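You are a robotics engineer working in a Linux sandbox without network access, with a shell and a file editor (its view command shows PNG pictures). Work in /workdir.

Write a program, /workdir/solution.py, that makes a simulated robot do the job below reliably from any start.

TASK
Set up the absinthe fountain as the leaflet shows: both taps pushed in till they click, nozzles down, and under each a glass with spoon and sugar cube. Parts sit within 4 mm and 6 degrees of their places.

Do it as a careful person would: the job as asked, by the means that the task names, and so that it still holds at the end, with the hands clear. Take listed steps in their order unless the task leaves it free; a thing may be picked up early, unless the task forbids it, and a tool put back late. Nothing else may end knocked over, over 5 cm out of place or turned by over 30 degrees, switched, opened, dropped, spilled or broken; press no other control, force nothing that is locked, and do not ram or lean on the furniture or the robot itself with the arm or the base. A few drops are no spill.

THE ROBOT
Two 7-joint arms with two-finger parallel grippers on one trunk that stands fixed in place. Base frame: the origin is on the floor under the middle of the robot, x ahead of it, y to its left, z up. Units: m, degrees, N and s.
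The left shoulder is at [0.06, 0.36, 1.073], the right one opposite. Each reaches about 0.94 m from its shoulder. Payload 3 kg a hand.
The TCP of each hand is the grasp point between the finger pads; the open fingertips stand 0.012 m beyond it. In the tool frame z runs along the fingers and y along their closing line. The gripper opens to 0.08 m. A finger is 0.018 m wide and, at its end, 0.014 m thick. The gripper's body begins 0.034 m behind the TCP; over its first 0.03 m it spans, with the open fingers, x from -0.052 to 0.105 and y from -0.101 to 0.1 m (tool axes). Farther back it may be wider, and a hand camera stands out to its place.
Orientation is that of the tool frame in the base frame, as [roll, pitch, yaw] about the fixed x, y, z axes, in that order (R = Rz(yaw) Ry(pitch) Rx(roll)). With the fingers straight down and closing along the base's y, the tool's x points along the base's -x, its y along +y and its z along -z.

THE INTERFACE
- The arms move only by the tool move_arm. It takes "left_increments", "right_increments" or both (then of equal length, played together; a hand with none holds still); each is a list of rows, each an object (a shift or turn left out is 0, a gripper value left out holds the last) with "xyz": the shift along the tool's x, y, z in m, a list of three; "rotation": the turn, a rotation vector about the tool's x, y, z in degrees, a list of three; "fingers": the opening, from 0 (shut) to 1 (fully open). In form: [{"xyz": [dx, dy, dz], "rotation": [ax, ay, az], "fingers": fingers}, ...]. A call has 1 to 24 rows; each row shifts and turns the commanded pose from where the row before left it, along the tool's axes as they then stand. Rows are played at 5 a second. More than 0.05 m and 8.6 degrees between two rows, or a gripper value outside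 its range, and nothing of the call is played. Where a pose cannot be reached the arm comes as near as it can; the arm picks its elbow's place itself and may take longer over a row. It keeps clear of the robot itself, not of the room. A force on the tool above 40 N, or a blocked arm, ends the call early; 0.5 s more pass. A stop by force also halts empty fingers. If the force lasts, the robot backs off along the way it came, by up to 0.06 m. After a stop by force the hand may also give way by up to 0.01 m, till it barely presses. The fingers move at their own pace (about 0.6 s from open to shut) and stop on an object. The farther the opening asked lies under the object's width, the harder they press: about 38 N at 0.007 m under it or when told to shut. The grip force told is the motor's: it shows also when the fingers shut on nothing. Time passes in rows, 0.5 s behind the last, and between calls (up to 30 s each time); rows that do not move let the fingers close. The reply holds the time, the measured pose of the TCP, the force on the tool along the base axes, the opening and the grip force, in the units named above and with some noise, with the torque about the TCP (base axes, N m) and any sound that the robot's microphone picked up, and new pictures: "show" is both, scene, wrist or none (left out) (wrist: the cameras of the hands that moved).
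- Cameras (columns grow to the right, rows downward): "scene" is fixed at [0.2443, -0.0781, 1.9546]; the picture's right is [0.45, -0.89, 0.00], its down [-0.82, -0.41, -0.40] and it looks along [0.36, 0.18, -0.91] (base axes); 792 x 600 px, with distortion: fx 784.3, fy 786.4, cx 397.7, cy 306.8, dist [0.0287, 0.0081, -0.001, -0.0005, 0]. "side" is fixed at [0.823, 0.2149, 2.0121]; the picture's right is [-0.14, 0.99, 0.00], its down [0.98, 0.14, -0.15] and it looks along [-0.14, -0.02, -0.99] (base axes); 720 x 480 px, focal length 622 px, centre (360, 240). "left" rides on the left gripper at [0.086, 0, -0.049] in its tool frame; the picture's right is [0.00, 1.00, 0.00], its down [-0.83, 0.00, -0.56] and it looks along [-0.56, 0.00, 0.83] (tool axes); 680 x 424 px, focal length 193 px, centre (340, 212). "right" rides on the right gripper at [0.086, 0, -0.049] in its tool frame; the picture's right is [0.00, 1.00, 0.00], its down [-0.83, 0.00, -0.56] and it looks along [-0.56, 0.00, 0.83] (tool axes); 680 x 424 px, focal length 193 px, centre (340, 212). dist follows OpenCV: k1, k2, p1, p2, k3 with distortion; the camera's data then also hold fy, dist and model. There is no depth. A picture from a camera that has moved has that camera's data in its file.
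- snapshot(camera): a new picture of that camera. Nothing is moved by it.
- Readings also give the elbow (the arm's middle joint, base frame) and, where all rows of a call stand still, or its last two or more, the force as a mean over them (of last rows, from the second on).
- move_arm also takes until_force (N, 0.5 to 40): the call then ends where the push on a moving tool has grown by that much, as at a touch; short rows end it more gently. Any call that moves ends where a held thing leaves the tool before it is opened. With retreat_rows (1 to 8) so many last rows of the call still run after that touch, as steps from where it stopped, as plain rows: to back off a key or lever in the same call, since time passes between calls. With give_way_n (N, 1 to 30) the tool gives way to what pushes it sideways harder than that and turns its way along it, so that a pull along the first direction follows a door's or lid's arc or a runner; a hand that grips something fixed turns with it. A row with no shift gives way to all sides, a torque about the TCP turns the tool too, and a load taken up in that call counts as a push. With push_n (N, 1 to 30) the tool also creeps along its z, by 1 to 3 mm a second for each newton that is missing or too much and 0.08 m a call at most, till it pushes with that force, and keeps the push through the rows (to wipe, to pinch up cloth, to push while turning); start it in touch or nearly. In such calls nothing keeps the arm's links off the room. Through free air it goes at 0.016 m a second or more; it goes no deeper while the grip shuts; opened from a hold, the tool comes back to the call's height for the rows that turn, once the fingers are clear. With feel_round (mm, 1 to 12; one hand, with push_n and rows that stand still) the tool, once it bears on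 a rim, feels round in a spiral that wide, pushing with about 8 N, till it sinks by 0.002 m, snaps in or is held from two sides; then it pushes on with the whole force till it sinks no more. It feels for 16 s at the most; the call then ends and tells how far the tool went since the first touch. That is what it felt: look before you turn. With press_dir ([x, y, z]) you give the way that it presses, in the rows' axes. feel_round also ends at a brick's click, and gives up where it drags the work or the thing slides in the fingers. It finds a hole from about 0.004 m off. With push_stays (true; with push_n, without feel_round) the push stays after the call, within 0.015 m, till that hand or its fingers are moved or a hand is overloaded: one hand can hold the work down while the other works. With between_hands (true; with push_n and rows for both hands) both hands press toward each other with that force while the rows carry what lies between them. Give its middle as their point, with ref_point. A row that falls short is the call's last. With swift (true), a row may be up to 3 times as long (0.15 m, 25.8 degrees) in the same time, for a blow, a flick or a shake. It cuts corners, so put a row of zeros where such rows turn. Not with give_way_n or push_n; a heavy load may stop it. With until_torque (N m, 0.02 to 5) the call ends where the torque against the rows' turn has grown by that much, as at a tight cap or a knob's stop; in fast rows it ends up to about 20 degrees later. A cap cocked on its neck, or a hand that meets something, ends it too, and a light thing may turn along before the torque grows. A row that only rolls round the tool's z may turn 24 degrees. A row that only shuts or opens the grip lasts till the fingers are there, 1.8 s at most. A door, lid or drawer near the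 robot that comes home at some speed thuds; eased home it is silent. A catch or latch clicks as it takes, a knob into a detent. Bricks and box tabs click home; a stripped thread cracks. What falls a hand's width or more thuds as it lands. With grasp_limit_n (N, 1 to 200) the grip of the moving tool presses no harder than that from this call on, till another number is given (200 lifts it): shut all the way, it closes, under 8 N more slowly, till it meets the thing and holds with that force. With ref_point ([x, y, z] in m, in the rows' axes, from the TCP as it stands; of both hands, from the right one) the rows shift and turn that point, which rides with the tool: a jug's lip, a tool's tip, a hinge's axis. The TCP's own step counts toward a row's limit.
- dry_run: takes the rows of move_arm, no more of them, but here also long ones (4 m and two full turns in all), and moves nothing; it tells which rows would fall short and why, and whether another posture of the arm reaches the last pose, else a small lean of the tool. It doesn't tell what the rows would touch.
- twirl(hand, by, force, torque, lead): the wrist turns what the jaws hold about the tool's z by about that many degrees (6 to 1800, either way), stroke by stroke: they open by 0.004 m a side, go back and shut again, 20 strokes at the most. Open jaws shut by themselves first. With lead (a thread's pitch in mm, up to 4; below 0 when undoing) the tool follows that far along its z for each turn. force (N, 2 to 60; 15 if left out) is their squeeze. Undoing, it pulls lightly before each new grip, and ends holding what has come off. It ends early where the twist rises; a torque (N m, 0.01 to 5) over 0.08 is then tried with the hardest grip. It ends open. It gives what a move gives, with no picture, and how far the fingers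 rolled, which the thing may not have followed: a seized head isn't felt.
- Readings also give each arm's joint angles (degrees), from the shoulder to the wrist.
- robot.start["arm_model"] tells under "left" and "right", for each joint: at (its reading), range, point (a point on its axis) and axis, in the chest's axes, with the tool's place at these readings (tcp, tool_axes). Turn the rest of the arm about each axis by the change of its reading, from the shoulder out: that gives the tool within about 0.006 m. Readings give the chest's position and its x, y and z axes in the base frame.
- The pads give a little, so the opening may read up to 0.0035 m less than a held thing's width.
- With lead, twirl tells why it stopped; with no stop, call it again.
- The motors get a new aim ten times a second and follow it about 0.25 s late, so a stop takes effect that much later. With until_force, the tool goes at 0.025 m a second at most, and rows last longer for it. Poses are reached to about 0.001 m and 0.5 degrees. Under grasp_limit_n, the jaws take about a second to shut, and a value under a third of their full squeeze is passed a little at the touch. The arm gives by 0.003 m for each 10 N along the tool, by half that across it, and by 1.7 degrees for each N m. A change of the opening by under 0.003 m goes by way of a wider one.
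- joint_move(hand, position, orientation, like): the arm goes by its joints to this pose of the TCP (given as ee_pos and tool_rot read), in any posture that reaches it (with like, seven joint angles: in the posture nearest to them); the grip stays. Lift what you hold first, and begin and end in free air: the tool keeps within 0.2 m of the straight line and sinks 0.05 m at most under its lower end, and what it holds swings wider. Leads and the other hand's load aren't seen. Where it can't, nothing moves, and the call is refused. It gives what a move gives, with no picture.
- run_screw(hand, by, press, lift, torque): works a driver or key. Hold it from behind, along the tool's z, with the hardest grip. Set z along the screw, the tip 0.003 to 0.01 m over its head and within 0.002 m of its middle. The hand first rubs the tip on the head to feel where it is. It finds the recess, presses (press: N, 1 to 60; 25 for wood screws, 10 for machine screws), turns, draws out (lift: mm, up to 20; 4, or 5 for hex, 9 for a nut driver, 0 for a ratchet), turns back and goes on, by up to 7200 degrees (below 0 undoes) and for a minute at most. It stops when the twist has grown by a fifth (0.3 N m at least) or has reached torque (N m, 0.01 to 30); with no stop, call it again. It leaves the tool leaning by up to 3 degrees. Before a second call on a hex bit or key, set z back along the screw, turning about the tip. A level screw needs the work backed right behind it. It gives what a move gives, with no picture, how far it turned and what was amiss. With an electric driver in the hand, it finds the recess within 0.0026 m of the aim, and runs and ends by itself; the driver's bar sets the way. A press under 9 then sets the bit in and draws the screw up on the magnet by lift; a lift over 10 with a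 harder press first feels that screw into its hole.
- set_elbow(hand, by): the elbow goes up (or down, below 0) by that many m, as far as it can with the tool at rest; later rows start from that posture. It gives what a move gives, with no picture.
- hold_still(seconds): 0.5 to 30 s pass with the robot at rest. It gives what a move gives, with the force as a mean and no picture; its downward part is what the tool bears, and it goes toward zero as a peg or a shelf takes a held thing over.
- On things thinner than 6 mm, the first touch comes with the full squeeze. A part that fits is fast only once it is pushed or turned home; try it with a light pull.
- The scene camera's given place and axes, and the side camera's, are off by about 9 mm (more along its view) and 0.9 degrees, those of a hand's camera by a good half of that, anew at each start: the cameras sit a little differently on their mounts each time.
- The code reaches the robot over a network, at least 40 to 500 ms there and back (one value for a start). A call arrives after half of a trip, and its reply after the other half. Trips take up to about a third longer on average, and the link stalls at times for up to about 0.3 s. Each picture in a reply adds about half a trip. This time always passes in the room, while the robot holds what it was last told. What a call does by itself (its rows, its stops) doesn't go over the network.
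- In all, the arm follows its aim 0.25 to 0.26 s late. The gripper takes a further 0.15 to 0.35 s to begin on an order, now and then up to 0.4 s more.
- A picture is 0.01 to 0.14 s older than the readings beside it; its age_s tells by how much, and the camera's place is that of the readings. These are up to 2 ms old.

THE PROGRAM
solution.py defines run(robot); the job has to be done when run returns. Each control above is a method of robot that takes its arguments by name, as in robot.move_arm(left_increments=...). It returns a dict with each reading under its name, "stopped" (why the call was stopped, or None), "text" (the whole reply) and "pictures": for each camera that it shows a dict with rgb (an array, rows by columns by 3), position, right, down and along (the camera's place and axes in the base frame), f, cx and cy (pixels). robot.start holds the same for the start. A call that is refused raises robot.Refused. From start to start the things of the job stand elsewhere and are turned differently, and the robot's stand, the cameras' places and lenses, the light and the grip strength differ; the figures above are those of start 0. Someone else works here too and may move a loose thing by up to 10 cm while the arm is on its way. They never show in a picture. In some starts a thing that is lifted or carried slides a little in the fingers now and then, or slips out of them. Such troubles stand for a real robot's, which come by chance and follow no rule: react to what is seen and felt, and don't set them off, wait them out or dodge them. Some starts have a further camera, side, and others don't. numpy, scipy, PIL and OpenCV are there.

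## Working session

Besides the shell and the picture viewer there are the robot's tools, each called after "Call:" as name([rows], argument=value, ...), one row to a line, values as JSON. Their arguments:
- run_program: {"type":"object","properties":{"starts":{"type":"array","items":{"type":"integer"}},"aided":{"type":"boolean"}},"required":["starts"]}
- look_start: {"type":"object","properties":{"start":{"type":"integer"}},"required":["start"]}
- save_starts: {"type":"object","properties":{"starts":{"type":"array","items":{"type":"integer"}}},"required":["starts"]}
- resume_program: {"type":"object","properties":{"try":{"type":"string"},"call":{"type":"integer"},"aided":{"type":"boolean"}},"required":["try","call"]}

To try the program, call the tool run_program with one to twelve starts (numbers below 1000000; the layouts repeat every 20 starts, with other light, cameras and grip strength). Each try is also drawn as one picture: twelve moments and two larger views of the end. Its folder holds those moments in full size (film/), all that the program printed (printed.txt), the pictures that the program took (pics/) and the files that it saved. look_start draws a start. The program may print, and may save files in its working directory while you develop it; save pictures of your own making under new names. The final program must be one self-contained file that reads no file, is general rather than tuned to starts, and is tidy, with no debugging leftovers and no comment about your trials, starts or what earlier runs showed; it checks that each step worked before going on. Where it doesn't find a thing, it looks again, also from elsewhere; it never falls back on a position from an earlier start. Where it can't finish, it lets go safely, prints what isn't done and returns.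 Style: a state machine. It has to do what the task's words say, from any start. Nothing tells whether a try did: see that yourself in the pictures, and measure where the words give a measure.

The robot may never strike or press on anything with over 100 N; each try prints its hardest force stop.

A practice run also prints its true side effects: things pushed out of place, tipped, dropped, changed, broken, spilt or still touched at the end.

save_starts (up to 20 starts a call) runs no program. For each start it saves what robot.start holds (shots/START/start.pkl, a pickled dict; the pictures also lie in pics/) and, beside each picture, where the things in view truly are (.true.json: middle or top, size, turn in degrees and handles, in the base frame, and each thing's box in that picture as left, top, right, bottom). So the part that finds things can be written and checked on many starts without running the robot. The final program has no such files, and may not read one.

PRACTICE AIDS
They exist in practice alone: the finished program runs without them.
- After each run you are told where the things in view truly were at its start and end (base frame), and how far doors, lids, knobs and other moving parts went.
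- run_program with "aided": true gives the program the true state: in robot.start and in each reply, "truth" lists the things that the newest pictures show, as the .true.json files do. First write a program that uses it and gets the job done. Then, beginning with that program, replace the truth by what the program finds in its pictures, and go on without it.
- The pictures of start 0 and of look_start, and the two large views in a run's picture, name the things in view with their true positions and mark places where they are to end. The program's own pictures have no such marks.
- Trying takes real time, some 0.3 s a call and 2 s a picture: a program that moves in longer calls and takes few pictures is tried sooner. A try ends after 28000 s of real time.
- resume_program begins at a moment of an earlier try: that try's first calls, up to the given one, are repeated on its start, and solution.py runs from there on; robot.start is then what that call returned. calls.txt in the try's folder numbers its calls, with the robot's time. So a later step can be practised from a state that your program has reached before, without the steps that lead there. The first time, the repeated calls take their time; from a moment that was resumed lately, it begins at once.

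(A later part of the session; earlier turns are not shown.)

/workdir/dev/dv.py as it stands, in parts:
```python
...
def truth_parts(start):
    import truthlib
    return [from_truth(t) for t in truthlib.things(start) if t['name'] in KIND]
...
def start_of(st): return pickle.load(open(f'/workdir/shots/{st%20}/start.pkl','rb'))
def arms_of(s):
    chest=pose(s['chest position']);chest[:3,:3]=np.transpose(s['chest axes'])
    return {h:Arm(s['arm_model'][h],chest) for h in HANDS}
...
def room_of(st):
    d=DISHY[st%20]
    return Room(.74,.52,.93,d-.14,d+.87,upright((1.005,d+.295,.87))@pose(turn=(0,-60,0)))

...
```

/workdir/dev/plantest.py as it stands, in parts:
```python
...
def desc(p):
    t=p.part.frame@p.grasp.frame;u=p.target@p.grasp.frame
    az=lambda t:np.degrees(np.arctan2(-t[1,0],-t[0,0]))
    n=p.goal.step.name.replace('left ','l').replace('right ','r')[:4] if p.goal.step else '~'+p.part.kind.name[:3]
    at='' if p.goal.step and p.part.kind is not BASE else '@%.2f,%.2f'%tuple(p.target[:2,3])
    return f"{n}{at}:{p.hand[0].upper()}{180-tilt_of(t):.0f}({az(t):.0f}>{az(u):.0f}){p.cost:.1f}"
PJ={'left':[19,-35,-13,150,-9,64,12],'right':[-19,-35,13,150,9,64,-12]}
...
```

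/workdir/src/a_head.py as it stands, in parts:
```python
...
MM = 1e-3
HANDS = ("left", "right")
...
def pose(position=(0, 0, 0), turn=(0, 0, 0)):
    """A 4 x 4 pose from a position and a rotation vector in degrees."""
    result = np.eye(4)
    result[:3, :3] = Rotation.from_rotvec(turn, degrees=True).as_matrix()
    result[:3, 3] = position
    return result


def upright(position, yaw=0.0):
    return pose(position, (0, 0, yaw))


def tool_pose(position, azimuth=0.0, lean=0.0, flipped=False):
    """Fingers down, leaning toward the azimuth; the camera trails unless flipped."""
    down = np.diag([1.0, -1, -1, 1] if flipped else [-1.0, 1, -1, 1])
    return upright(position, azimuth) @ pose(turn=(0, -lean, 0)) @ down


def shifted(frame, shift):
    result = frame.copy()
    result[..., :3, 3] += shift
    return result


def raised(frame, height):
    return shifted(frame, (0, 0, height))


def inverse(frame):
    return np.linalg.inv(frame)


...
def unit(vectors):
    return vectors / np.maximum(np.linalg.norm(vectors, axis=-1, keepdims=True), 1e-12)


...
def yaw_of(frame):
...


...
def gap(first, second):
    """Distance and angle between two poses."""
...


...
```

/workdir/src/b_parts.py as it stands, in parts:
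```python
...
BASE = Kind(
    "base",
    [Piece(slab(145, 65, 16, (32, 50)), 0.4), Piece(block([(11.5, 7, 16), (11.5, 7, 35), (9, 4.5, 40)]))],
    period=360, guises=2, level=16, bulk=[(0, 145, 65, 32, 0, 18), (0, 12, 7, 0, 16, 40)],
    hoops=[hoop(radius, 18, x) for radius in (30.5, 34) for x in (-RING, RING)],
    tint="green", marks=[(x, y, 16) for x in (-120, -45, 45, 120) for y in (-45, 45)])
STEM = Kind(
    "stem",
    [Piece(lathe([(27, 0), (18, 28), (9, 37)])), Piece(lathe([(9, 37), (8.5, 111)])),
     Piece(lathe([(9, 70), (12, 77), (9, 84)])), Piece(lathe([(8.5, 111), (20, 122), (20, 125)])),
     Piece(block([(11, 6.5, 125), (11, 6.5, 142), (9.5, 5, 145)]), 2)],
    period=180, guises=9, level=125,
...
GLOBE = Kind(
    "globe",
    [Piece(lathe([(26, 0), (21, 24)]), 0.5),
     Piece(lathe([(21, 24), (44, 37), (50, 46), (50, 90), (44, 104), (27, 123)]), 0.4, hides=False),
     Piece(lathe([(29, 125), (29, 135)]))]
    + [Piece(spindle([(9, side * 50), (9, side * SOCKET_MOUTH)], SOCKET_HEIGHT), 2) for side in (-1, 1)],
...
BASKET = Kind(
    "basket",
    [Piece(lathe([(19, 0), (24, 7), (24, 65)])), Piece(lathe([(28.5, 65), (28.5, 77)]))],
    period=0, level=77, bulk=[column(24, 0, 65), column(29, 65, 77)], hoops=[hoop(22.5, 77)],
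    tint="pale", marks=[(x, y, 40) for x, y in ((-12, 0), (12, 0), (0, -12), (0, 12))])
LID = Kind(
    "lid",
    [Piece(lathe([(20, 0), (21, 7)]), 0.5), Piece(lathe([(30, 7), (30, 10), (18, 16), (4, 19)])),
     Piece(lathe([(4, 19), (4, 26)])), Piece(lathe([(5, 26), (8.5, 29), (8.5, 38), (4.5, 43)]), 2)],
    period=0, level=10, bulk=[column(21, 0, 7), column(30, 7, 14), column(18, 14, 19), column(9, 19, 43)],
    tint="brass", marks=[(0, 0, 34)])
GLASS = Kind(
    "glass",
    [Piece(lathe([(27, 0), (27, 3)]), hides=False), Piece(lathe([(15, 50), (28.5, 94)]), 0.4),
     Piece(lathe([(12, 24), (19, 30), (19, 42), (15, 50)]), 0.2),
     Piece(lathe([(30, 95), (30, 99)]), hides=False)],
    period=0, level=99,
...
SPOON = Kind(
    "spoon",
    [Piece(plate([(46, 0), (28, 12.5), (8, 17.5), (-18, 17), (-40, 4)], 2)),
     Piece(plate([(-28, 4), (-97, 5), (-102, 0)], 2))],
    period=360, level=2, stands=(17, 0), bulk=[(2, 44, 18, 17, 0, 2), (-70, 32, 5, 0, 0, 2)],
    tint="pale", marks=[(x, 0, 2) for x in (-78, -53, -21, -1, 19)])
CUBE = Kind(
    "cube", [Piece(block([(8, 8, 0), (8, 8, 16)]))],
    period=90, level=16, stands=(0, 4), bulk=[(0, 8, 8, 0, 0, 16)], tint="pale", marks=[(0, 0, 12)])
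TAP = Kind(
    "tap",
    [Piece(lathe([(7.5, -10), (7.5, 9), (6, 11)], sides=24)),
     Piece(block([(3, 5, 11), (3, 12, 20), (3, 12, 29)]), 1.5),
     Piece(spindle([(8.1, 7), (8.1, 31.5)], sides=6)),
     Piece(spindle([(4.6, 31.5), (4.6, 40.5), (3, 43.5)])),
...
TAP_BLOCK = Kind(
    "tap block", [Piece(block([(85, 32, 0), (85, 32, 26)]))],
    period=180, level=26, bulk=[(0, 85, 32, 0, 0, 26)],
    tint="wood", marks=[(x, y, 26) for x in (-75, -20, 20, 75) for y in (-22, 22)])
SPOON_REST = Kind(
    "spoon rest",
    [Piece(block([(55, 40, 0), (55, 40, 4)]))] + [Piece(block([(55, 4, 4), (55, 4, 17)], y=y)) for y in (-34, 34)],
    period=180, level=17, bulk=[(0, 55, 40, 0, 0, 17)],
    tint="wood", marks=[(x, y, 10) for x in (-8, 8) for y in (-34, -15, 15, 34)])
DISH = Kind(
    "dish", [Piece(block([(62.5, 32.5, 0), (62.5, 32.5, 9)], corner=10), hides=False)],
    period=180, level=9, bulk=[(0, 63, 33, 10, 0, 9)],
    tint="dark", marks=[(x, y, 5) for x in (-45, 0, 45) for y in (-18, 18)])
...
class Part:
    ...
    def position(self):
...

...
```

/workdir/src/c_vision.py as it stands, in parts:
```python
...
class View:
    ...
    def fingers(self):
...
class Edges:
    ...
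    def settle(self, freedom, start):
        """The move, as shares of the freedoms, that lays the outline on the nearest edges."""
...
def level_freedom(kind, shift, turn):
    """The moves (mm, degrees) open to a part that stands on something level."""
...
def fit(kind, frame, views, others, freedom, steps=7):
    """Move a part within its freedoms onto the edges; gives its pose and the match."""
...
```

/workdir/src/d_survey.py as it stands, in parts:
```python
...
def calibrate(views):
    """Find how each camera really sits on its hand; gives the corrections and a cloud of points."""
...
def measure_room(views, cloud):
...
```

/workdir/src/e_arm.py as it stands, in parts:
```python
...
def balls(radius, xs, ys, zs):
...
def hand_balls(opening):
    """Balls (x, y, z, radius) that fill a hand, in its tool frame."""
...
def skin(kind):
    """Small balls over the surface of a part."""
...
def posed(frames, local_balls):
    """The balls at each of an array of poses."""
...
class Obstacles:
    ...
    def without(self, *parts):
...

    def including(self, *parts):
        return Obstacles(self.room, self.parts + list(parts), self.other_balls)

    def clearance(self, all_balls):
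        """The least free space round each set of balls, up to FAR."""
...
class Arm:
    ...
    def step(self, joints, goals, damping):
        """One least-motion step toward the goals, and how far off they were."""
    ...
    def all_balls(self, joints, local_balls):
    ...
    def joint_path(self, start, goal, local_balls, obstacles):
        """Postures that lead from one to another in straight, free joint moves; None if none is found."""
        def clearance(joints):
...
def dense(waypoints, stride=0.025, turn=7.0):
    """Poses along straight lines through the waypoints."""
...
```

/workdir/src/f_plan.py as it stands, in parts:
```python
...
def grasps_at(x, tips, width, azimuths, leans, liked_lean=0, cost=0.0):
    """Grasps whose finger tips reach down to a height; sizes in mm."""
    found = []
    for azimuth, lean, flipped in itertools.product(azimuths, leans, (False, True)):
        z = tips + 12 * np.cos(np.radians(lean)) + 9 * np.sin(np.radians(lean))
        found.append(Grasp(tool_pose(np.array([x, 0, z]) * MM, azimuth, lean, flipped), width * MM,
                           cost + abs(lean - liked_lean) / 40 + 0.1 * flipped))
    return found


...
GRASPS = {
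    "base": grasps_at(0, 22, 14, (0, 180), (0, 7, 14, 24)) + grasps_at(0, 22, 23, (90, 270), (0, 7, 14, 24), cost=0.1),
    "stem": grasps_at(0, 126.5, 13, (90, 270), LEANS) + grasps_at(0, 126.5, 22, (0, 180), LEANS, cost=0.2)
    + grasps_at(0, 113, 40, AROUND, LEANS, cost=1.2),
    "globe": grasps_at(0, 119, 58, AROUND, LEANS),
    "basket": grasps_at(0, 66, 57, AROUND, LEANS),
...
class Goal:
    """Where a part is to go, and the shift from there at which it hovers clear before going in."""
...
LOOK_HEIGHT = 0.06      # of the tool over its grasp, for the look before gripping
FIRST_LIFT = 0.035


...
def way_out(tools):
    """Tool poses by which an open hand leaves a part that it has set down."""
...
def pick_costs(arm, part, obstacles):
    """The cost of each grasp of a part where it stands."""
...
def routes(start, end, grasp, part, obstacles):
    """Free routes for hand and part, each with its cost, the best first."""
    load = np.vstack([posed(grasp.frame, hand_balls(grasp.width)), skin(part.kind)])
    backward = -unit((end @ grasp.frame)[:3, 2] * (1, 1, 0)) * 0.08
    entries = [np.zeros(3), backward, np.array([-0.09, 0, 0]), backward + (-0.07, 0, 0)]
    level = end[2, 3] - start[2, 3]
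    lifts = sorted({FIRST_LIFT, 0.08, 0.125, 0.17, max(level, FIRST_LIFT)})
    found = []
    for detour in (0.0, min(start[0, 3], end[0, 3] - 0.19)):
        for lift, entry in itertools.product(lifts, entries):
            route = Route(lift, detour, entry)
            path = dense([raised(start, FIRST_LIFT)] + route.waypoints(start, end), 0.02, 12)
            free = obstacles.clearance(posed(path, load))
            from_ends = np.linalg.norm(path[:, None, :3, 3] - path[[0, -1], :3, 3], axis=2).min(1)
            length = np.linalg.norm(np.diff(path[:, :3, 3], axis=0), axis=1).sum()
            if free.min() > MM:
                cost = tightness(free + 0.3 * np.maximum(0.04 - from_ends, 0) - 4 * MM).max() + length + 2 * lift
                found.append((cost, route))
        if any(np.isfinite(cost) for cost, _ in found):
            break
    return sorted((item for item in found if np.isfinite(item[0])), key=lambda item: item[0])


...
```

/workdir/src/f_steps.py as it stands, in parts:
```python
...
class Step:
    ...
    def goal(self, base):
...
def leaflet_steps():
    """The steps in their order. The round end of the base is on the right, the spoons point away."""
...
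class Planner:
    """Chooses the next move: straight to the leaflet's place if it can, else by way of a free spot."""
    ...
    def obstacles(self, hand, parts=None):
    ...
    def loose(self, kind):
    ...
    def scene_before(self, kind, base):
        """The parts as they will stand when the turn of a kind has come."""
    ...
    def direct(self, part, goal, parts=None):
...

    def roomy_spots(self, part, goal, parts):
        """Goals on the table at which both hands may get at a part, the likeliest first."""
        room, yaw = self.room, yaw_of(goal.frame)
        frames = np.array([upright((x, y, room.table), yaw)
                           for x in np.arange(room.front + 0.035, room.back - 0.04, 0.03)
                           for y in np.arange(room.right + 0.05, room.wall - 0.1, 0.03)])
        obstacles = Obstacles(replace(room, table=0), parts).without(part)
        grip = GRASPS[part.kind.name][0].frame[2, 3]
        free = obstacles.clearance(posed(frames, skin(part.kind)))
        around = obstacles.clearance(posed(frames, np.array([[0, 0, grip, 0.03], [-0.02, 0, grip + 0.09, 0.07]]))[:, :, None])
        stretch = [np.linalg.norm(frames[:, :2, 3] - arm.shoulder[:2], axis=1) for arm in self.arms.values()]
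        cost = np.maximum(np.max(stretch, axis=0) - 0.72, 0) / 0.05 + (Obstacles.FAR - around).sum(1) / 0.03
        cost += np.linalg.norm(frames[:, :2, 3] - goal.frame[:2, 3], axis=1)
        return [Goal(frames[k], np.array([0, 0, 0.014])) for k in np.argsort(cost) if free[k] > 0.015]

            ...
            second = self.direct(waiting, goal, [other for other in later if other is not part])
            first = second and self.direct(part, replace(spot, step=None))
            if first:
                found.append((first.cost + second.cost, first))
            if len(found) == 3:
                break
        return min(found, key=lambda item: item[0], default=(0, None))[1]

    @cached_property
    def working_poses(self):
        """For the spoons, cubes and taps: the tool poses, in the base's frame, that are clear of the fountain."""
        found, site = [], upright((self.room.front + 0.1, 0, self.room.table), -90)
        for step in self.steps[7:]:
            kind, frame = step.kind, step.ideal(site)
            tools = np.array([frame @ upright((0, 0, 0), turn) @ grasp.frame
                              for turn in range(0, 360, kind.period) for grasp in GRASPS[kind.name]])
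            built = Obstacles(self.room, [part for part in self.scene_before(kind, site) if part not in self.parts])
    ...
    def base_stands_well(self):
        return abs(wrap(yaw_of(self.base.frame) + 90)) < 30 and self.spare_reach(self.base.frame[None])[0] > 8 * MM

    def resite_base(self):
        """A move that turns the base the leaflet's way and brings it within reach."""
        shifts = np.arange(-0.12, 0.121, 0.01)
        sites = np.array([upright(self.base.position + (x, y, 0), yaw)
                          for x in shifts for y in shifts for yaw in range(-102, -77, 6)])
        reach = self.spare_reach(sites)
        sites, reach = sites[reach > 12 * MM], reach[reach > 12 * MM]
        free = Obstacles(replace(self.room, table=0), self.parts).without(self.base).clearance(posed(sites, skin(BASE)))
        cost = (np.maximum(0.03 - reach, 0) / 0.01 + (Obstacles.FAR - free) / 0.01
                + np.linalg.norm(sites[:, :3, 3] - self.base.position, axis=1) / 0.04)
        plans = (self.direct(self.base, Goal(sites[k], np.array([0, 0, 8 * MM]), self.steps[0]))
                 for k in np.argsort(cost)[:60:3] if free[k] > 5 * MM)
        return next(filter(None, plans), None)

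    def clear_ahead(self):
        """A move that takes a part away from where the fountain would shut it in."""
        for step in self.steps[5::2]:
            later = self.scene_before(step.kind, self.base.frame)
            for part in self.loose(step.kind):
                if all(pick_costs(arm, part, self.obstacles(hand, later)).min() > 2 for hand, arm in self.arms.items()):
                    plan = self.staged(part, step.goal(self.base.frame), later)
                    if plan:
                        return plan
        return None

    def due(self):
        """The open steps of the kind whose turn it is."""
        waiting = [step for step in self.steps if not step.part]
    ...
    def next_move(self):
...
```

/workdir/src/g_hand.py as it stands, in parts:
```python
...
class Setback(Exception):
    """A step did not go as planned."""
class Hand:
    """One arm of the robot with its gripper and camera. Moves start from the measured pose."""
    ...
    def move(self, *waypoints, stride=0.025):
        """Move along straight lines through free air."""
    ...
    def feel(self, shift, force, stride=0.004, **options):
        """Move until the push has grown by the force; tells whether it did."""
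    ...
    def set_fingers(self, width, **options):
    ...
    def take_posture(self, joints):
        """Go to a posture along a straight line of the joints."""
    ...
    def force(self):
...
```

```bash
cd /workdir; python3 - <<'E'
s=open('src/f_plan.py').read()
s=s.replace('''FIRST_LIFT = 0.035
''','''

def first_lift(kind):
    """How far a part goes straight up before it may go sideways."""
    return 0.008 if kind is BASE else 0.035
''')
s=s.replace("    lifts = sorted({FIRST_LIFT, 0.08, 0.125, 0.17, max(level, FIRST_LIFT)})","    least = first_lift(part.kind)\n    lifts = sorted({least, 0.045, 0.08, 0.125, 0.17, max(level, least)})")
s=s.replace("raised(start, FIRST_LIFT)","raised(start, least)")
s=s.replace("    found = []\n    for detour in","    found = []\n    for detour in")
s=s.replace('''            free = obstacles.clearance(posed(path, load))
''','''            free = np.minimum(obstacles.clearance(posed(path, hand)), off_table.clearance(posed(path, skin(part.kind))))
''')
s=s.replace('''    load = np.vstack([posed(grasp.frame, hand_balls(grasp.width)), skin(part.kind)])
''','''    hand, off_table = posed(grasp.frame, hand_balls(grasp.width)), obstacles.without_table()
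''')
open('src/f_plan.py','w').write(s)
s=open('src/e_arm.py').read()
s=s.replace('''    def including(self''','''    def without_table(self):
        return Obstacles(replace(self.room, table=0), self.parts, self.other_balls)

    def including(self''')
open('src/e_arm.py','w').write(s)
s=open('src/f_steps.py').read()
s=s.replace("Obstacles(replace(room, table=0), parts).without(part)","Obstacles(room, parts).without(part).without_table()")
s=s.replace("Obstacles(replace(self.room, table=0), self.parts).without(self.base)","Obstacles(self.room, self.parts).without(self.base).without_table()")
s=s.replace("[0] > 8 * MM","[0] > 15 * MM").replace("range(-102, -77, 6)","range(-114, -77, 6)").replace("reach > 12 * MM","reach > 18 * MM")
s=s.replace("np.maximum(0.03 - reach, 0) / 0.01","np.maximum(0.04 - reach, 0) / 0.015")
s=s.replace("axis=1) / 0.04)\n","axis=1) / 0.04 + np.abs(sites[:, 0, 0]) * 2)\n")
s=s.replace("shifts = np.arange(-0.12, 0.121, 0.01)","shifts = np.arange(-0.105, 0.106, 0.015)")
open('src/f_steps.py','w').write(s)
E
export OMP_NUM_THREADS=1; (timeout 560 python3 dev/plantest.py 0 1 2 3 4 5 6 7 8 9 > /tmp/f1 2>&1 &  timeout 560 python3 dev/plantest.py 10 11 12 13 14 15 16 17 18 19 > /tmp/f2 2>&1; wait); cat /tmp/f1 /tmp/f2
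```

```text
0 [41] stem:L36(5>-5)2.9 glob:L0(-96>-65)2.6 bask:L0(175>175)2.5 lid:L0(55>55)2.0 rgla:R36(45>55)3.0 lgla:L36(-38>-65)3.7 lspo:L10(14>-5)3.8 rspo:L10(14>-5)3.2 rcub:R48(-98>-95)3.7 lcub:L24(-106>-95)4.6 ltap:L24(-3>-95)2.8 rtap:L24(-3>85)2.8 t34
1 [10] base@0.76,0.10:L0(-76>-90)1.2 stem:L0(-64>-90)1.8 glob:L0(90>30)3.0 bask:L12(-14>-15)2.9 lid:L12(65>45)2.4 rgla:R36(98>90)1.8 ~gla@0.62,0.11:R12(3>-0)2.1 lgla:L36(-60>-60)2.4 lspo:L10(3>-0)3.5 rspo:L10(3>-0)3.0 rcub:R24(35>90)3.8 LEFT CUBE!! rtap:R24(15>90)2.9 ltap:L18(15>-90)3.0 t133
2 [8] base@0.78,0.21:L0(90>84)1.0 ~cub@0.56,-0.14:L0(175>174)2.5 stem:L0(43>84)2.6 glob:L0(-153>-81)2.9 bask:L0(-65>-66)2.9 lid:L12(-27>-21)1.9 rgla:R36(55>54)1.8 lgla:L36(-45>-66)3.7 lspo:L10(-3>-6)3.5 rspo:L10(-3>-6)3.0 rcub:R48(-96>-96)4.2 lcub:L24(-85>-96)4.5 ltap:L24(1>-96)2.7 rtap:L18(1>84)3.2 t53
3 [39] ~cub@0.56,0.34:L12(-172>-176)3.2 stem:L0(-71>-86)1.7 glob:L0(-47>19)2.8 bask:L12(67>64)2.7 lid:L48(-164>-161)4.2 rgla:R36(73>79)1.8 lgla:L36(-68>-71)3.3 lspo:L10(-5>4)3.6 rspo:L10(-5>4)3.0 lcub:L24(-86>-86)3.4 rcub:R48(-98>-86)4.2 ltap:L24(8>-86)3.2 rtap:L24(8>94)3.3 t45
4 [54] ~cub@0.56,-0.10:L36(-151>179)3.7 stem:L0(-131>-91)2.1 glob:L0(-145>-106)2.7 bask:L0(86>74)2.7 lid:L0(55>59)2.0 rgla:R36(54>59)1.9 ~gla@0.62,0.02:R0(155>149)0.9 lgla:L36(-76>-76)3.0 lspo:L0(10>-1)3.9 rspo:R10(10>-1)3.1 rcub:R24(154>89)4.0 lcub:L24(-91>-91)4.0 ltap:L24(1>-91)2.9 rtap:R24(1>89)3.1 t56
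5 [78] stem:L0(-100>-90)2.0 glob:L0(-43>-105)2.9 bask:L0(-55>-60)2.8 lid:L0(-45>-45)2.1 rgla:R36(63>75)1.7 ~gla@0.59,-0.09:R24(6>-0)2.2 lgla:L36(-90>-90)3.1 lspo:L0(2>-0)3.9 rspo:R10(2>-0)3.0 rcub:R24(94>90)3.3 LEFT CUBE!! rtap:R24(17>90)2.9 ltap:L24(17>-90)3.1 t164
10 [-12] base@0.79,0.22:L0(-86>-96)1.1 stem:L12(-18>-96)3.2 glob:L0(-56>-66)2.2 bask:L0(-13>-6)2.7 lid:L12(-51>-51)1.8 rgla:L36(33>54)1.9 lgla:L48(-51>-51)3.7 lspo:L10(2>-6)3.7 rspo:L10(2>-6)3.1 lcub:L36(-31>-96)4.6 rcub:R48(-121>-96)4.8 ltap:L24(-16>-96)2.7 rtap:L18(-16>84)3.2 t36
11 [-42] base@0.77,0.19:L0(-76>-96)1.2 stem:L0(43>84)2.4 glob:L0(-52>-66)2.7 bask:L0(-91>-96)2.7 lid:L0(14>9)2.0 rgla:R36(61>69)3.2 lgla:L36(-56>-66)3.4 lspo:L20(-26>-6)3.8 rspo:L10(-26>-6)3.1 rcub:R48(-128>-96)3.8 lcub:L24(2>-96)5.3 ltap:L24(4>-96)2.9 rtap:L18(4>84)3.3 t36
12 [-4] base@0.79,0.28:L0(92>84)1.1 stem:L0(17>84)2.5 glob:L0(-156>-81)2.9 bask:L0(22>24)2.9 lid:L0(47>54)2.2 lgla:L36(-57>-66)3.4 rgla:R48(20>39)3.8 lspo:L10(9>-6)3.7 rspo:L10(9>-6)3.2 lcub:L24(-25>-96)4.7 rcub:L48(-165>-96)5.6 rtap:L24(5>84)2.6 ltap:L24(5>-96)2.9 t38
```

```bash
cd /workdir; cat > /tmp/t3.py <<'E'
import sys
st=int(sys.argv[1]);sys.argv=sys.argv[:1]
exec(open('/workdir/dev/plantest.py').read())
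P=truth_parts(st);arms=arms_of(start_of(st));room=room_of(st);S=leaflet_steps()
parked={h:arms[h].all_balls(np.array([PJ[h]],float),hand_balls(.08))[0] for h in HANDS}
pl=Planner(arms,parked,room,P,S);B=pl.base.frame
for p in P: print(p.kind.name,p.position[:2],round(yaw_of(p.frame)),end='; ')
later=pl.scene_before(CUBE,B);step=S[9];goal=step.goal(B)
for part in pl.loose(CUBE):
    print('\ncube',part.position,[pick_costs(arms[h],part,pl.obstacles(h,later)).min() for h in HANDS])
for s in pl.roomy_spots(part,goal,P+later)[:40]:
    w=Part(CUBE,s.frame);print(s.frame[:2,3],[np.isfinite(pick_costs(arms[h],w,pl.obstacles(h,later))).sum() for h in HANDS],end=' ')
    a=pl.direct(w,goal,[o for o in later if o is not part]);print(a and desc(a))
E
timeout 200 python3 /tmp/t3.py 5
```

```text
glass [ 0.84 -0.11] 3; glass [ 0.9 -0.2] -129; spoon [ 0.74 -0.09] 2; spoon [ 0.75 -0.16] 2; base [0.75 0.1 ] -90; globe [0.79 0.4 ] -28; lid [0.78 0.52] 105; stem [0.54 0.28] -100; tap [0.55 0.11] 17; tap [0.58 0.01] 17; basket [0.62 0.45] -160; spoon rest [ 0.73 -0.12] -88; cube [ 0.79 -0.21] 4; cube [ 0.85 -0.05] 56; dish [ 0.66 -0.23] 0; tap block [0.59 0.07] -73; 
cube [ 0.79 -0.21  0.74] [np.float64(inf), np.float64(0.6018126628132974)]

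cube [ 0.85 -0.05  0.74] [np.float64(inf), np.float64(inf)]
[ 0.56 -0.09] [np.int64(25), np.int64(25)] lcub:L24(-0>-90)5.4
[ 0.59 -0.12] [np.int64(27), np.int64(30)] lcub:L24(-0>-90)5.4
[ 0.56 -0.12] [np.int64(33), np.int64(34)] lcub:L48(90>90)4.6
[ 0.56 -0.15] [np.int64(32), np.int64(35)] lcub:L24(-90>-90)4.0
[ 0.59 -0.09] [np.int64(14), np.int64(14)] lcub:L24(90>-90)7.3
[ 0.59 -0.15] [np.int64(28), np.int64(32)] lcub:L48(90>90)4.4
[ 0.56 -0.18] [np.int64(30), np.int64(35)] lcub:L24(-90>-90)4.1
[ 0.56 -0.06] [np.int64(22), np.int64(22)] lcub:L24(-0>-90)5.4
[ 0.62 -0.12] [np.int64(22), np.int64(28)] lcub:L24(-0>-90)5.2
[ 0.56 -0.21] [np.int64(28), np.int64(34)] lcub:L24(-90>-90)4.2
[ 0.59 -0.18] [np.int64(27), np.int64(33)] lcub:L24(-90>-90)4.2
[ 0.62 -0.15] [np.int64(22), np.int64(29)] lcub:L24(-0>-90)5.1
[ 0.62 -0.06] [np.int64(9), np.int64(11)] None
[0.56 0.18] [np.int64(0), np.int64(0)] None
[ 0.56 -0.24] [np.int64(24), np.int64(34)] lcub:L24(-90>-90)4.3
[ 0.59 -0.06] [np.int64(11), np.int64(11)] lcub:L24(90>-90)7.3
[ 0.65 -0.06] [np.int64(3), np.int64(5)] None
[0.65 0.09] [np.int64(0), np.int64(0)] None
[ 0.56 -0.27] [np.int64(16), np.int64(33)] lcub:L24(-90>-90)4.4
[0.59 0.18] [np.int64(0), np.int64(0)] None
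[0.65 0.12] [np.int64(0), np.int64(0)] None
[ 0.56 -0.3 ] [np.int64(13), np.int64(33)] lcub:L24(-90>-90)4.7
[0.59 0.21] [np.int64(6), np.int64(2)] lcub:L24(-90>-90)3.5
[ 0.56 -0.33] [np.int64(7), np.int64(32)] lcub:L48(90>90)5.0
[0.56 0.21] [np.int64(8), np.int64(6)] lcub:L24(-90>-90)3.6
[0.62 0.21] [np.int64(2), np.int64(0)] lcub:L48(90>90)3.7
[ 0.59 -0.33] [np.int64(2), np.int64(33)] lcub:L48(90>90)6.1
[0.62 0.18] [np.int64(0), np.int64(0)] None
[ 0.59 -0.3 ] [np.int64(9), np.int64(33)] lcub:L48(90>90)5.3
[0.62 0.24] [np.int64(17), np.int64(5)] lcub:L24(-90>-90)3.4
[0.65 0.15] [np.int64(0), np.int64(0)] None
[ 0.62 -0.33] [np.int64(0), np.int64(33)] None
[0.68 0.3 ] [np.int64(8), np.int64(0)] lcub:L24(-90>-90)3.2
[0.65 0.27] [np.int64(8), np.int64(0)] lcub:L24(-90>-90)3.4
[ 0.65 -0.33] [np.int64(0), np.int64(32)] None
[0.65 0.3 ] [np.int64(12), np.int64(0)] lcub:L24(-90>-90)3.3
[ 0.62 -0.3 ] [np.int64(2), np.int64(16)] lcub:L48(90>90)6.0
[0.65 0.33] [np.int64(28), np.int64(0)] lcub:L24(-90>-90)3.3
[0.68 0.33] [np.int64(27), np.int64(0)] lcub:L24(-90>-90)3.2
[0.56 0.36] [np.int64(32), np.int64(0)] lcub:L24(-90>-90)3.4
```

```bash
cd /workdir; python3 - <<'E'
s=open('src/f_steps.py').read()
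i=s.index("    def roomy_spots");j=s.index("    @cached_property")
s=s[:i]+'''    def awkwardness(self, part, parts):
        """The cost of the easiest grasp of a part among others."""
        return min(pick_costs(arm, part, self.obstacles(hand, parts)).min() for hand, arm in self.arms.items())

    def roomy_spots(self, part, goal, parts):
        """Goals on the table at which both hands may get at a part, the likeliest first."""
        room, yaw = self.room, yaw_of(goal.frame)
        frames = np.array([upright((x, y, room.table), yaw)
                           for x in np.arange(room.front + 0.04, room.back - 0.04, 0.03)
                           for y in np.arange(room.right + 0.05, room.wall - 0.1, 0.03)])
        obstacles = Obstacles(room, parts).without(part).without_table()
        grip = GRASPS[part.kind.name][0].frame[2, 3]
        room_for_hand = np.array([[0, 0, grip, 0.025], [-0.02, 0, grip + 0.09, 0.07]])
        crowding = (Obstacles.FAR - obstacles.clearance(posed(frames, room_for_hand)[:, :, None])).sum(1)
        stretch = np.max([np.linalg.norm(frames[:, :2, 3] - arm.shoulder[:2], axis=1) for arm in self.arms.values()], axis=0)
        way = [np.linalg.norm(frames[:, :2, 3] - end.frame[:2, 3], axis=1) for end in (part, goal)]
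        cost = np.maximum(stretch - 0.72, 0) / 0.05 + crowding / 0.03 + way[1]
        usable = (obstacles.clearance(posed(frames, skin(part.kind))) > 0.015) & (way[0] > 0.08)
        return [Goal(frames[k], np.array([0, 0, 0.014])) for k in np.argsort(cost) if usable[k]]

    def staged(self, part, goal, later):
        """The first of two moves that take a part to a goal; the second must work in the later scene."""
        if not np.isfinite(self.awkwardness(part, self.parts)):
            return None
        spots = [step.goal(self.base.frame) for step in self.due() if step is not goal.step and step.kind is part.kind]
        if part.kind not in (SPOON, TAP):
            spots = self.roomy_spots(part, goal, self.parts + later)[:30]
        found, rest = [], [other for other in later if other is not part]
        for spot in spots:
            first = self.direct(part, replace(spot, step=None))
            second = first and self.direct(Part(part.kind, spot.frame), goal, rest)
            if second:
                found.append((first.cost + second.cost, first))
            if len(found) == 3:
                break
        return min(found, key=lambda item: item[0], default=(0, None))[1]

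    def set_aside(self, part):
        """A move to a spot from which a part can go to its place when its turn has come."""
        step = next(step for step in self.steps if step.kind is part.kind and not step.part)
        return self.staged(part, step.goal(self.base.frame), self.scene_before(part.kind, self.base.frame))

    def make_room(self, part):
        """A move that takes a tall neighbour out of the way of the hand."""
        neighbours = [other for kind in (GLASS, STEM, GLOBE, BASKET, LID) for other in self.loose(kind)
                      if other is not part and gap(part.frame, other.frame)[0] < 0.16]
        neighbours.sort(key=lambda other: (self.awkwardness(part, [item for item in self.parts if item is not other]),
                                           gap(part.frame, other.frame)[0]))
        return next(filter(None, map(self.set_aside, neighbours)), None)

'''+s[j:]
s=s.replace('''                if all(pick_costs(arm, part, self.obstacles(hand, later)).min() > 2 for hand, arm in self.arms.items()):
                    plan = self.staged(part, step.goal(self.base.frame), later)
''','''                if self.awkwardness(part, later) > 2:
                    plan = self.set_aside(part) or self.make_room(part)
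''')
s=s.replace('''                if plan:
                    return plan
        return None


''','''                if plan:
                    return plan
        return None

''')
s=s.rstrip('\n')
assert s.endswith('return None')
s=s[:-len('return None')]+"return next(filter(None, map(self.make_room, parts)), None)\n\n\n"
s=s.replace("        return None\n\n    def due","        return None\n\n    def due")
open('src/f_steps.py','w').write(s)
E
export OMP_NUM_THREADS=1; (python3 dev/plantest.py 1 5 6 7 8 9 > /tmp/f1 2>&1 &  python3 dev/plantest.py 13 14 15 16 17 18 19 > /tmp/f2 2>&1; wait); cat /tmp/f1 /tmp/f2
```

```text
Still running in the background as job /tmp/bash_jobs.1000/e425782517cd (pid 3473).
```

```bash
cd /workdir; cat > src/h_job.py <<'E'
# ---------------------------------------------------------------- the job

SURVEY = {
    "left": [((0.55, 0.30, 1.05), 0, 0), ((0.62, 0.33, 1.00), -40, 15), ((0.66, 0.12, 0.98), -20, -10),
             ((0.72, 0.15, 1.00), 80, 0), ((0.76, 0.22, 0.98), 0, 25), ((0.80, 0.34, 1.00), 30, 0),
             ((0.66, 0.36, 1.00), 55, 10)],
    "right": [((0.55, -0.20, 1.05), 0, 0), ((0.62, -0.25, 1.00), 40, 15), ((0.68, 0.00, 0.98), 20, -10),
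              ((0.72, -0.05, 1.00), -80, 0), ((0.76, -0.08, 0.98), 0, 25), ((0.82, -0.20, 0.98), -20, 0),
              ((0.66, -0.26, 0.96), -30, 0)]}
PARK = {"left": tool_pose((0.42, 0.33, 1.08)), "right": tool_pose((0.42, -0.35, 1.08))}
INVENTORY = [BASE, TAP_BLOCK, DISH, GLOBE, STEM, BASKET, GLASS, GLASS, TAP, TAP, SPOON, SPOON, SPOON_REST, LID, CUBE, CUBE]
FIXTURES = (TAP_BLOCK, DISH, SPOON_REST)
SQUEEZE = {GLASS: 20, CUBE: 20}                            # N; the others take the full grip
SEATING_FORCE = {BASE: 12, SPOON: 2, CUBE: 2}              # N; 4 for the others
BLOCKED_AT = {STEM: 8, GLOBE: 7, BASKET: 8, LID: 4}        # mm short of its place at which a part has not gone in
FEELERS = [(0, 0), (1, 0), (-1, 0), (0, 1), (0, -1), (1, 1), (-1, -1), (1, -1), (-1, 1), (2, 0), (-2, 0), (0, 2), (0, -2)]
MOST_SETBACKS, MOST_MOVES = 14, 45

State = Enum("State", "SURVEY FIND PLAN APPROACH LOOK SEARCH GRIP CARRY AIM SEAT PUSH_HOME RELEASE CHECK "
                      "RECOVER INSPECT FINISH DONE")


class Job:
    """The state machine. Each state is the method of its name, which gives the next state."""

    def __init__(self, robot):
        readings = dict(robot.start)
        self.hands = {name: Hand(robot, name, readings) for name in HANDS}
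        self.steps, self.parts, self.views = leaflet_steps(), [], []
        self.rest, self.room, self.planner = {}, None, None
        self.plan, self.trail, self.sought = None, [], None
        self.surveys = self.moves = self.setbacks = self.inspections = 0

    def run(self):
        state = State.SURVEY
        while state is not State.DONE:
            try:
                state = getattr(self, state.name.lower())()
            except Setback as setback:
                print(f"Setback in {state.name}: {setback}.")
                self.setbacks += 1
                if state is State.FINISH:
                    state = State.DONE
                else:
                    state = State.RECOVER if self.planner and self.setbacks <= MOST_SETBACKS else State.FINISH
        undone = [step.name for step in self.steps if not step.part]
        print(f"Not done: {', '.join(undone)}." if undone else "The fountain is set up.")

    # ------------------------------------------------------------ helpers

    @property
    def hand(self):
        return self.hands[self.plan.hand]

    def others(self, part):
        return [other for other in self.parts if other is not part]

    def obstacles(self, hand):
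        other, = (other for other in self.hands.values() if other is not hand)
        return Obstacles(self.room, self.others(hand.load), other.balls())

    def travel(self, hand, posture):
        """Take an empty hand to a posture, with the other one out of the way."""
        for other in self.hands.values():
            if other is not hand:
                self.park(other)
        self.go(hand, posture)

    def go(self, hand, posture):
        path = hand.arm.joint_path(hand.joints, posture, hand_balls(hand.width), self.obstacles(hand))
        if path is None:
            raise Setback(f"no free way for the {hand.name} arm")
        for joints in path:
            hand.take_posture(joints)

    def park(self, hand):
        if gap(hand.tool, PARK[hand.name])[0] > 0.04:
            self.go(hand, self.rest[hand.name])

    def look_at(self, point, count):
        """Pictures of a point from several sides."""
        views = []
        for name, posture in viewpoints(self.planner, point, count):
            self.travel(self.hands[name], posture)
            views.append(self.hands[name].look())
        return views

    def look_round(self, part, count):
        """A picture from where the hand is, and some from those poses nearby that show most of a part."""
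        hand, start = self.hand, self.hand.tool
        views = [hand.look()]
        for tool in vantages(hand, views[0], part, self.obstacles(hand))[:count]:
            hand.move(tool, stride=0.012)
            views.append(hand.look())
            hand.move(start, stride=0.012)
        return views

    def measure(self, part, views, shift, turn):
        """Correct the pose of a part by the views; tells whether they show it there."""
        frame, match = fit(part.kind, part.frame, views, self.others(part), level_freedom(part.kind, shift, turn))
        if match > LEAST_MATCH:
            part.frame = frame
        return match > LEAST_MATCH

    def relocate(self, part, views, low, high):
        """Look for a part anywhere between two corners; the base takes along what stands on it."""
        if part.kind is BASE and self.steps[0].part:
            load = [other for other in self.parts if other.placed]
        else:
            load = [part]
        found = best_part(part.kind, views, [other for other in self.parts if other not in load], self.room.table, low, high)
        if found:
            change = found.frame @ inverse(part.frame)
            for other in load:
                other.frame = change @ other.frame
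        return bool(found)

    def check_grip(self):
        if abs(self.hand.width - self.plan.grasp.width + MM) > 4 * MM:
            raise Setback(f"the {self.plan.part.kind.name} is not in the fingers")

    def aimed(self, shift=(0, 0, 0)):
        """The tool's pose at which the held part is at its target, shifted."""
        return shifted(self.plan.target, shift) @ inverse(self.hand.held)

    def lower(self, tool):
        """Lower the held part until it bears; gives how far the tool stays above a pose."""
        hand, kind = self.hand, self.plan.part.kind
        hand.feel(raised(tool, -5 * MM), SEATING_FORCE.get(kind, 4), MM if kind in (SPOON, CUBE) else 1.5 * MM)
        return hand.tool[2, 3] - tool[2, 3]

    def let_go(self):
        hand = self.hand
        hand.load = None
        hand.set_fingers(self.plan.grasp.release)
        hand.move(*way_out(hand.tool)[1:], stride=0.01)

    def put_back(self):
        """Carry the held part back along its way, and set it down where it came from."""
        hand, path = self.hand, dense(self.trail)
        nearest = int(np.argmin(np.linalg.norm(path[:, :3, 3] - hand.tool[:3, 3], axis=1)))
        hover = raised(path[0], first_lift(self.plan.part.kind))
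        hand.move(*[tool for tool in path[:nearest + 1][::-1] if gap(tool, path[0])[0] > gap(hover, path[0])[0]], hover)
        hand.settle(hover)
        self.lower(path[0])
        self.plan.part.frame = self.plan.origin
        self.let_go()

    # ------------------------------------------------------------ states

    def survey(self):
        """Take pictures all over the table, calibrate the cameras by them and measure the room."""
        for name in reversed(HANDS):
            self.hands[name].move(PARK[name], stride=0.04)
        shift = np.array([-0.02, 0.025 * (-1) ** self.surveys, 0.01]) * min(self.surveys, 1)
        for name, hand in self.hands.items():
            for position, azimuth, lean in SURVEY[name]:
                hand.move(tool_pose(position + shift, azimuth, lean), stride=0.04)
                self.views.append(hand.look())
            hand.move(PARK[name], stride=0.04)
            self.rest[name] = hand.joints
        self.surveys += 1
        self.views = self.views[-20:]
        corrections, cloud = calibrate(self.views)
        for name, hand in self.hands.items():
            hand.correction = corrections[name]
        self.room = measure_room(self.views, cloud)
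        return State.FIND

    def find(self):
        self.parts, missing = [], []
        for kind in INVENTORY:
            part = best_part(kind, self.views, self.parts, self.room.table, *self.room.corners())
            if part:
                self.parts.append(part)
            elif kind not in FIXTURES or self.surveys == 1:
                missing.append(kind.name)
        if missing:
            print(f"Not found: {', '.join(missing)}.")
            return State.SURVEY if self.surveys < 3 else State.FINISH
        self.views = []
        self.planner = Planner({name: hand.arm for name, hand in self.hands.items()},
                               {name: hand.balls() for name, hand in self.hands.items()},
                               self.room, self.parts, self.steps)
        return State.PLAN

    def plan_next(self):
        first, base = self.steps[0], self.planner.base
        if not self.steps[1].part:
            base.placed = self.planner.base_stands_well()
            first.part = base if base.placed else None
        if not self.planner.due():
            return State.INSPECT
        self.moves += 1
        self.plan = self.planner.next_move() if self.moves <= MOST_MOVES else None
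        if not self.plan:
            print(f"No way found to set the {self.planner.due()[0].name}.")
            return State.FINISH
        return State.APPROACH

    def approach(self):
        self.hand.set_fingers(self.plan.grasp.opening)
        self.travel(self.hand, self.plan.posture)
        self.hand.settle(raised(self.plan.part.frame @ self.plan.grasp.frame, LOOK_HEIGHT), MM)
        return State.LOOK

    def look(self):
        part = self.plan.part
        if not self.measure(part, self.look_round(part, 1), 5, 10):
            print(f"The {part.kind.name} is no longer where it was.")
            self.sought = part
            return State.SEARCH
        return State.GRIP

    def search(self):
        """Look for a part round where it was, and then all over the table."""
        part, (low, high) = self.sought, self.room.corners()
        point = np.r_[part.position[:2], self.room.table]
        views = self.look_at(point, 3)
        near = [other for other in self.parts if (other.kind is BASE or not other.placed) and other is not part
                and np.linalg.norm(other.position[:2] - point[:2]) < 0.15]
        for other in [other for other in near if not self.measure(other, views, 3, 4)]:
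            self.relocate(other, views, other.position[:2] - 0.13, other.position[:2] + 0.13)
        if self.relocate(part, views, point[:2] - 0.15, point[:2] + 0.15):
            return State.PLAN_NEXT
        for y in np.linspace(low[1], high[1], 6)[1:-1]:
            views += self.look_at(np.array([(low[0] + high[0]) / 2, y, self.room.table]), 2)
        if self.relocate(part, views, low, high):
            return State.PLAN_NEXT
        print(f"The {part.kind.name} was not found again.")
        return State.FINISH

    def grip(self):
        hand, part, grasp = self.hand, self.plan.part, self.plan.grasp
        tool = part.frame @ grasp.frame
        hand.settle(raised(tool, LOOK_HEIGHT - 0.015), MM)
        if hand.feel(tool, 4, 0.005):
            raise Setback(f"the fingers met something on the way to the {part.kind.name}")
        hand.settle(tool)
        hand.set_fingers(0, grasp_limit_n=SQUEEZE.get(part.kind, 200))
        self.check_grip()
        missed = inverse(hand.tool) @ tool
        tilt = Rotation.from_matrix(missed[:3, :3]).as_rotvec(degrees=True)[1]
        hand.load, hand.held = part, pose(missed[:3, 3] * (1, 0, 1), (0, tilt, 0)) @ inverse(grasp.frame)
        self.plan.origin, self.trail = part.frame, [hand.tool]
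        self.views = [hand.look()]
        return State.CARRY

    def carry(self):
        hand, plan = self.hand, self.plan
        hover = shifted(plan.target, plan.goal.hover)
        waypoints = [raised(plan.origin, first_lift(plan.part.kind))] + plan.route.waypoints(plan.origin, hover)
        self.trail += [frame @ inverse(hand.held) for frame in waypoints]
        hand.move(self.trail[1], stride=0.008)
        self.check_grip()
        hand.move(*self.trail[2:], stride=0.008 if plan.part.kind is BASE else 0.018)
        self.check_grip()
        return State.AIM

    def aim(self):
        """Measure what is to bear the part, and how the part sits in the fingers."""
        hand, plan, step = self.hand, self.plan, self.plan.goal.step
        if step and step.host:
            host = step.host.part
            views = self.look_round(host, 2 if step.kind is TAP else 1)
            if not self.measure(host, views, 3, 3):
                self.sought = self.planner.base
                raise Setback(f"the {step.host.name} is not where it was")
            plan.goal = step.goal(self.planner.base.frame)
        else:
            views = [hand.look()]
        self.check_grip()
        return State.PUSH_HOME if step and step.kind is TAP else State.SEAT

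    def seat(self):
        """Lower the part into its place; where it does not go in, feel round for the way."""
        hand, plan = self.hand, self.plan
        limit = BLOCKED_AT.get(plan.part.kind, 8) * MM if plan.goal.step else np.inf
        for x, y in FEELERS:
            shift = np.array([x, y, 0]) * 1.6 * MM
            hand.settle(self.aimed(plan.goal.hover + shift))
            short = self.lower(self.aimed(shift))
            self.check_grip()
            if short < limit:
                return State.RELEASE
            hand.move(raised(hand.tool, 8 * MM), stride=0.004)
        raise Setback(f"the {plan.part.kind.name} did not go in")

    def push_home(self):
        """Push the tap in until it clicks; the sideways force tells where the bore is if it sticks."""
        hand, frame = self.hand, self.plan.goal.frame
        along, across = frame[:3, 0], frame[:3, 1:3]
        offset, feelers = np.zeros(2), iter(FEELERS[1:])
        for _ in range(12):
            shift = across @ offset
            hand.settle(self.aimed(shift - 0.014 * along), 0.2 * MM)
            idle = hand.force()
            hand.sounds.clear()
            hand.feel(self.aimed(shift + 0.001 * along), 1.8, 0.8 * MM)
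            if (hand.tool[:3, 3] - self.aimed()[:3, 3]) @ along > -3 * MM and not hand.sounds:
                hand.feel(self.aimed(shift + 0.009 * along), 4.5, 0.6 * MM)
            self.check_grip()
            if any("snap" in sound or "click" in sound for sound in hand.sounds):
                hand.settle(self.aimed(shift))
                return State.RELEASE
            sideways = (hand.force() - idle) @ across
            hand.move(self.aimed(shift - 0.014 * along), stride=0.002)
            if np.linalg.norm(sideways) > 0.6:
                offset = offset + unit(sideways) * 0.8 * MM
            else:
                offset = np.array(next(feelers)) * 1.4 * MM
        hand.move(self.aimed(self.plan.goal.hover), stride=0.004)
        raise Setback("the tap did not click")

    def release(self):
        part, goal = self.plan.part, self.plan.goal
        part.frame = goal.frame
        self.let_go()
        return State.CHECK

    def check(self):
        """See that the part has come to rest in its place."""
        part, goal = self.plan.part, self.plan.goal
        if not self.measure(part, self.look_round(part, 1), 4, 6):
            print(f"The {part.kind.name} is not seen where it was put.")
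            self.sought = part
            return State.SEARCH
        distance, angle = gap(part.frame, goal.frame)
        if goal.step and (part.kind is BASE or (distance < 3 * MM and angle < 4.5)):
            goal.step.part, part.placed = part, True
        elif goal.step:
            print(f"The {goal.step.name} is off by {distance / MM:.1f} mm and {angle:.1f} degrees.")
        return State.PLAN_NEXT

    def recover(self):
        hand, plan = self.hand, self.plan
        self.planner.failed.append((plan.hand, plan.grasp))
        if hand.load and hand.width > plan.grasp.width - 5 * MM:
            self.put_back()
        else:
            if hand.load:
                plan.part.frame = upright(np.r_[(hand.tool @ hand.held)[:2, 3], self.room.table])
            hand.load = None
            hand.set_fingers(plan.grasp.opening)
            hand.move(raised(hand.tool @ pose((0, 0, -0.02)), 0.03), stride=0.01)
        self.sought = self.sought or plan.part
        return State.SEARCH

    def inspect(self):
        return State.FINISH

    def finish(self):
        for hand in self.hands.values():
            if hand.load:
                self.put_back()
            if self.planner:
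                self.park(hand)
        return State.DONE


def run(robot):
    Job(robot).run()
E
sed -i 's/"SURVEY FIND PLAN APPROACH/"SURVEY FIND PLAN_NEXT APPROACH/; s/return State.PLAN$/return State.PLAN_NEXT/' src/h_job.py; cat /tmp/f1 /tmp/f2
```

```text
1 [10] base@0.76,0.10:L0(-76>-90)1.2 stem:L0(-64>-90)1.8 glob:L0(90>30)3.0 bask:L12(-14>-15)2.9 lid:L12(65>45)2.4 rgla:R36(98>90)1.8 ~gla@0.62,-0.01:R12(3>-0)1.9 lgla:L36(-90>-90)3.1 lspo:L10(3>-0)3.5 rspo:L10(3>-0)3.0 rcub:R24(35>90)3.8 LEFT CUBE!! rtap:R24(15>90)2.9 ltap:L18(15>-90)3.0 t42
5 [78] ~gla@0.59,-0.09:R12(18>15)1.8 ~cub@0.56,-0.18:R36(-124>-90)4.1 stem:L0(-100>-90)2.0 glob:L0(-43>-105)2.9 bask:L0(-55>-60)2.8 lid:L0(-45>-45)2.1 rgla:R36(36>60)2.0 lgla:L36(-90>-90)3.1 lspo:L0(2>-0)3.9 rspo:R10(2>-0)3.0 rcub:R24(94>90)3.3 lcub:L24(-90>-90)4.1 rtap:R24(17>90)2.9 ltap:L24(17>-90)3.1 t54
6 [-89] base@0.80,0.12:L14(-96>84)5.6 ~gla@0.59,-0.19:R0(82>84)1.1 ~cub@0.56,-0.10:R36(168>174)4.0 stem:L12(-166>-96)2.8 glob:L12(-3>-21)2.5 bask:L12(-16>-21)2.6 lid:L24(68>24)2.8 rgla:R36(65>69)1.9 lgla:L36(-66>-66)3.3 rspo:L40(-173>174)4.5 lspo:L10(7>-6)3.7 rcub:R48(-96>-96)4.0 ~cub@0.56,-0.13:L12(-12>-6)2.6 lcub:L48(84>84)4.4 ltap:L24(8>-96)3.2 rtap:R30(8>84)3.3 t70
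7 [5] base@0.78,0.27:L0(89>84)1.2 stem:L24(51>-6)3.1 glob:L0(-39>-66)2.6 bask:L0(62>69)2.6 lid:L0(41>39)1.8 rgla:R48(30>24)2.4 lgla:L48(-50>-51)4.0 lspo:L10(-13>-6)3.6 rspo:L10(-13>-6)3.1 rcub:L24(13>84)3.9 lcub:L24(-176>-96)4.8 rtap:L24(11>84)2.8 ltap:L24(11>-96)2.9 t33
8 [95] stem:L0(2>-93)2.3 glob:L0(-167>-168)2.4 bask:L0(39>42)2.8 lid:L0(-16>-18)1.7 rgla:R36(56>72)2.0 ~gla@0.59,0.00:R36(8>12)2.6 lgla:L36(-78>-93)3.1 lspo:L10(-1>-3)3.5 rspo:L10(-1>-3)3.0 rcub:R24(121>87)3.7 ~cub@0.56,-0.09:R12(37>-3)2.8 lcub:L24(-3>-93)5.3 ltap:L24(-8>-93)2.9 rtap:R24(-8>87)3.0 t45
9 [77] stem:L0(-55>-99)2.1 glob:L0(-49>-24)2.6 bask:L0(102>96)3.5 lid:L24(73>66)2.9 rgla:R36(72>66)2.9 lgla:L36(-36>-69)3.8 lspo:L10(-4>-9)3.8 rspo:L10(-4>-9)3.0 rcub:R24(58>81)3.7 ~cub@0.56,-0.12:R24(-19>-9)2.9 lcub:L24(-99>-99)4.5 rtap:R24(8>81)2.7 ltap:L18(8>-99)3.0 t42
13 [70] stem:L0(-68>-94)2.1 glob:L0(-55>-34)2.3 bask:L0(-147>-154)2.5 lid:L12(71>71)2.2 rgla:R36(76>86)1.7 LEFT GLASS!! lspo:L10(-9>-4)3.7 rspo:L10(-9>-4)3.0 rcub:R24(31>86)3.7 lcub:L48(100>86)7.5 ltap:L30(2>-94)2.9 rtap:L24(2>86)2.9 t336
14 [16] stem:L0(-74>-83)1.9 glob:L0(-81>-158)2.9 bask:L0(-60>-53)2.8 lid:L0(68>67)2.0 rgla:R36(60>67)3.2 lgla:L36(-43>-53)3.6 lspo:L10(-0>7)3.5 rspo:L10(-0>7)3.0 lcub:L24(-114>-83)4.1 rcub:R48(-97>-83)4.6 ltap:L24(-8>-83)2.8 rtap:R44(-8>97)5.1 t26
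15 [-12] base@0.80,0.27:L0(90>84)1.1 ~gla@0.56,0.13:R12(15>9)1.6 ~gla@0.65,0.10:R12(17>24)1.1 ~gla@0.56,0.22:L0(-141>-141)1.2 ~cub@0.56,-0.11:L12(-176>174)2.4 stem:L0(-169>-96)2.6 glob:L0(-39>24)2.9 bask:L0(4>9)3.0 lid:L24(79>69)2.4 rgla:L36(54>54)2.3 lgla:L36(-66>-66)3.0 lspo:L10(13>-6)3.8 rspo:L10(13>-6)3.2 lcub:L24(-96>-96)4.3 RIGHT CUBE!! rtap:L24(18>84)2.9 ltap:L24(18>-96)3.0 t72
```

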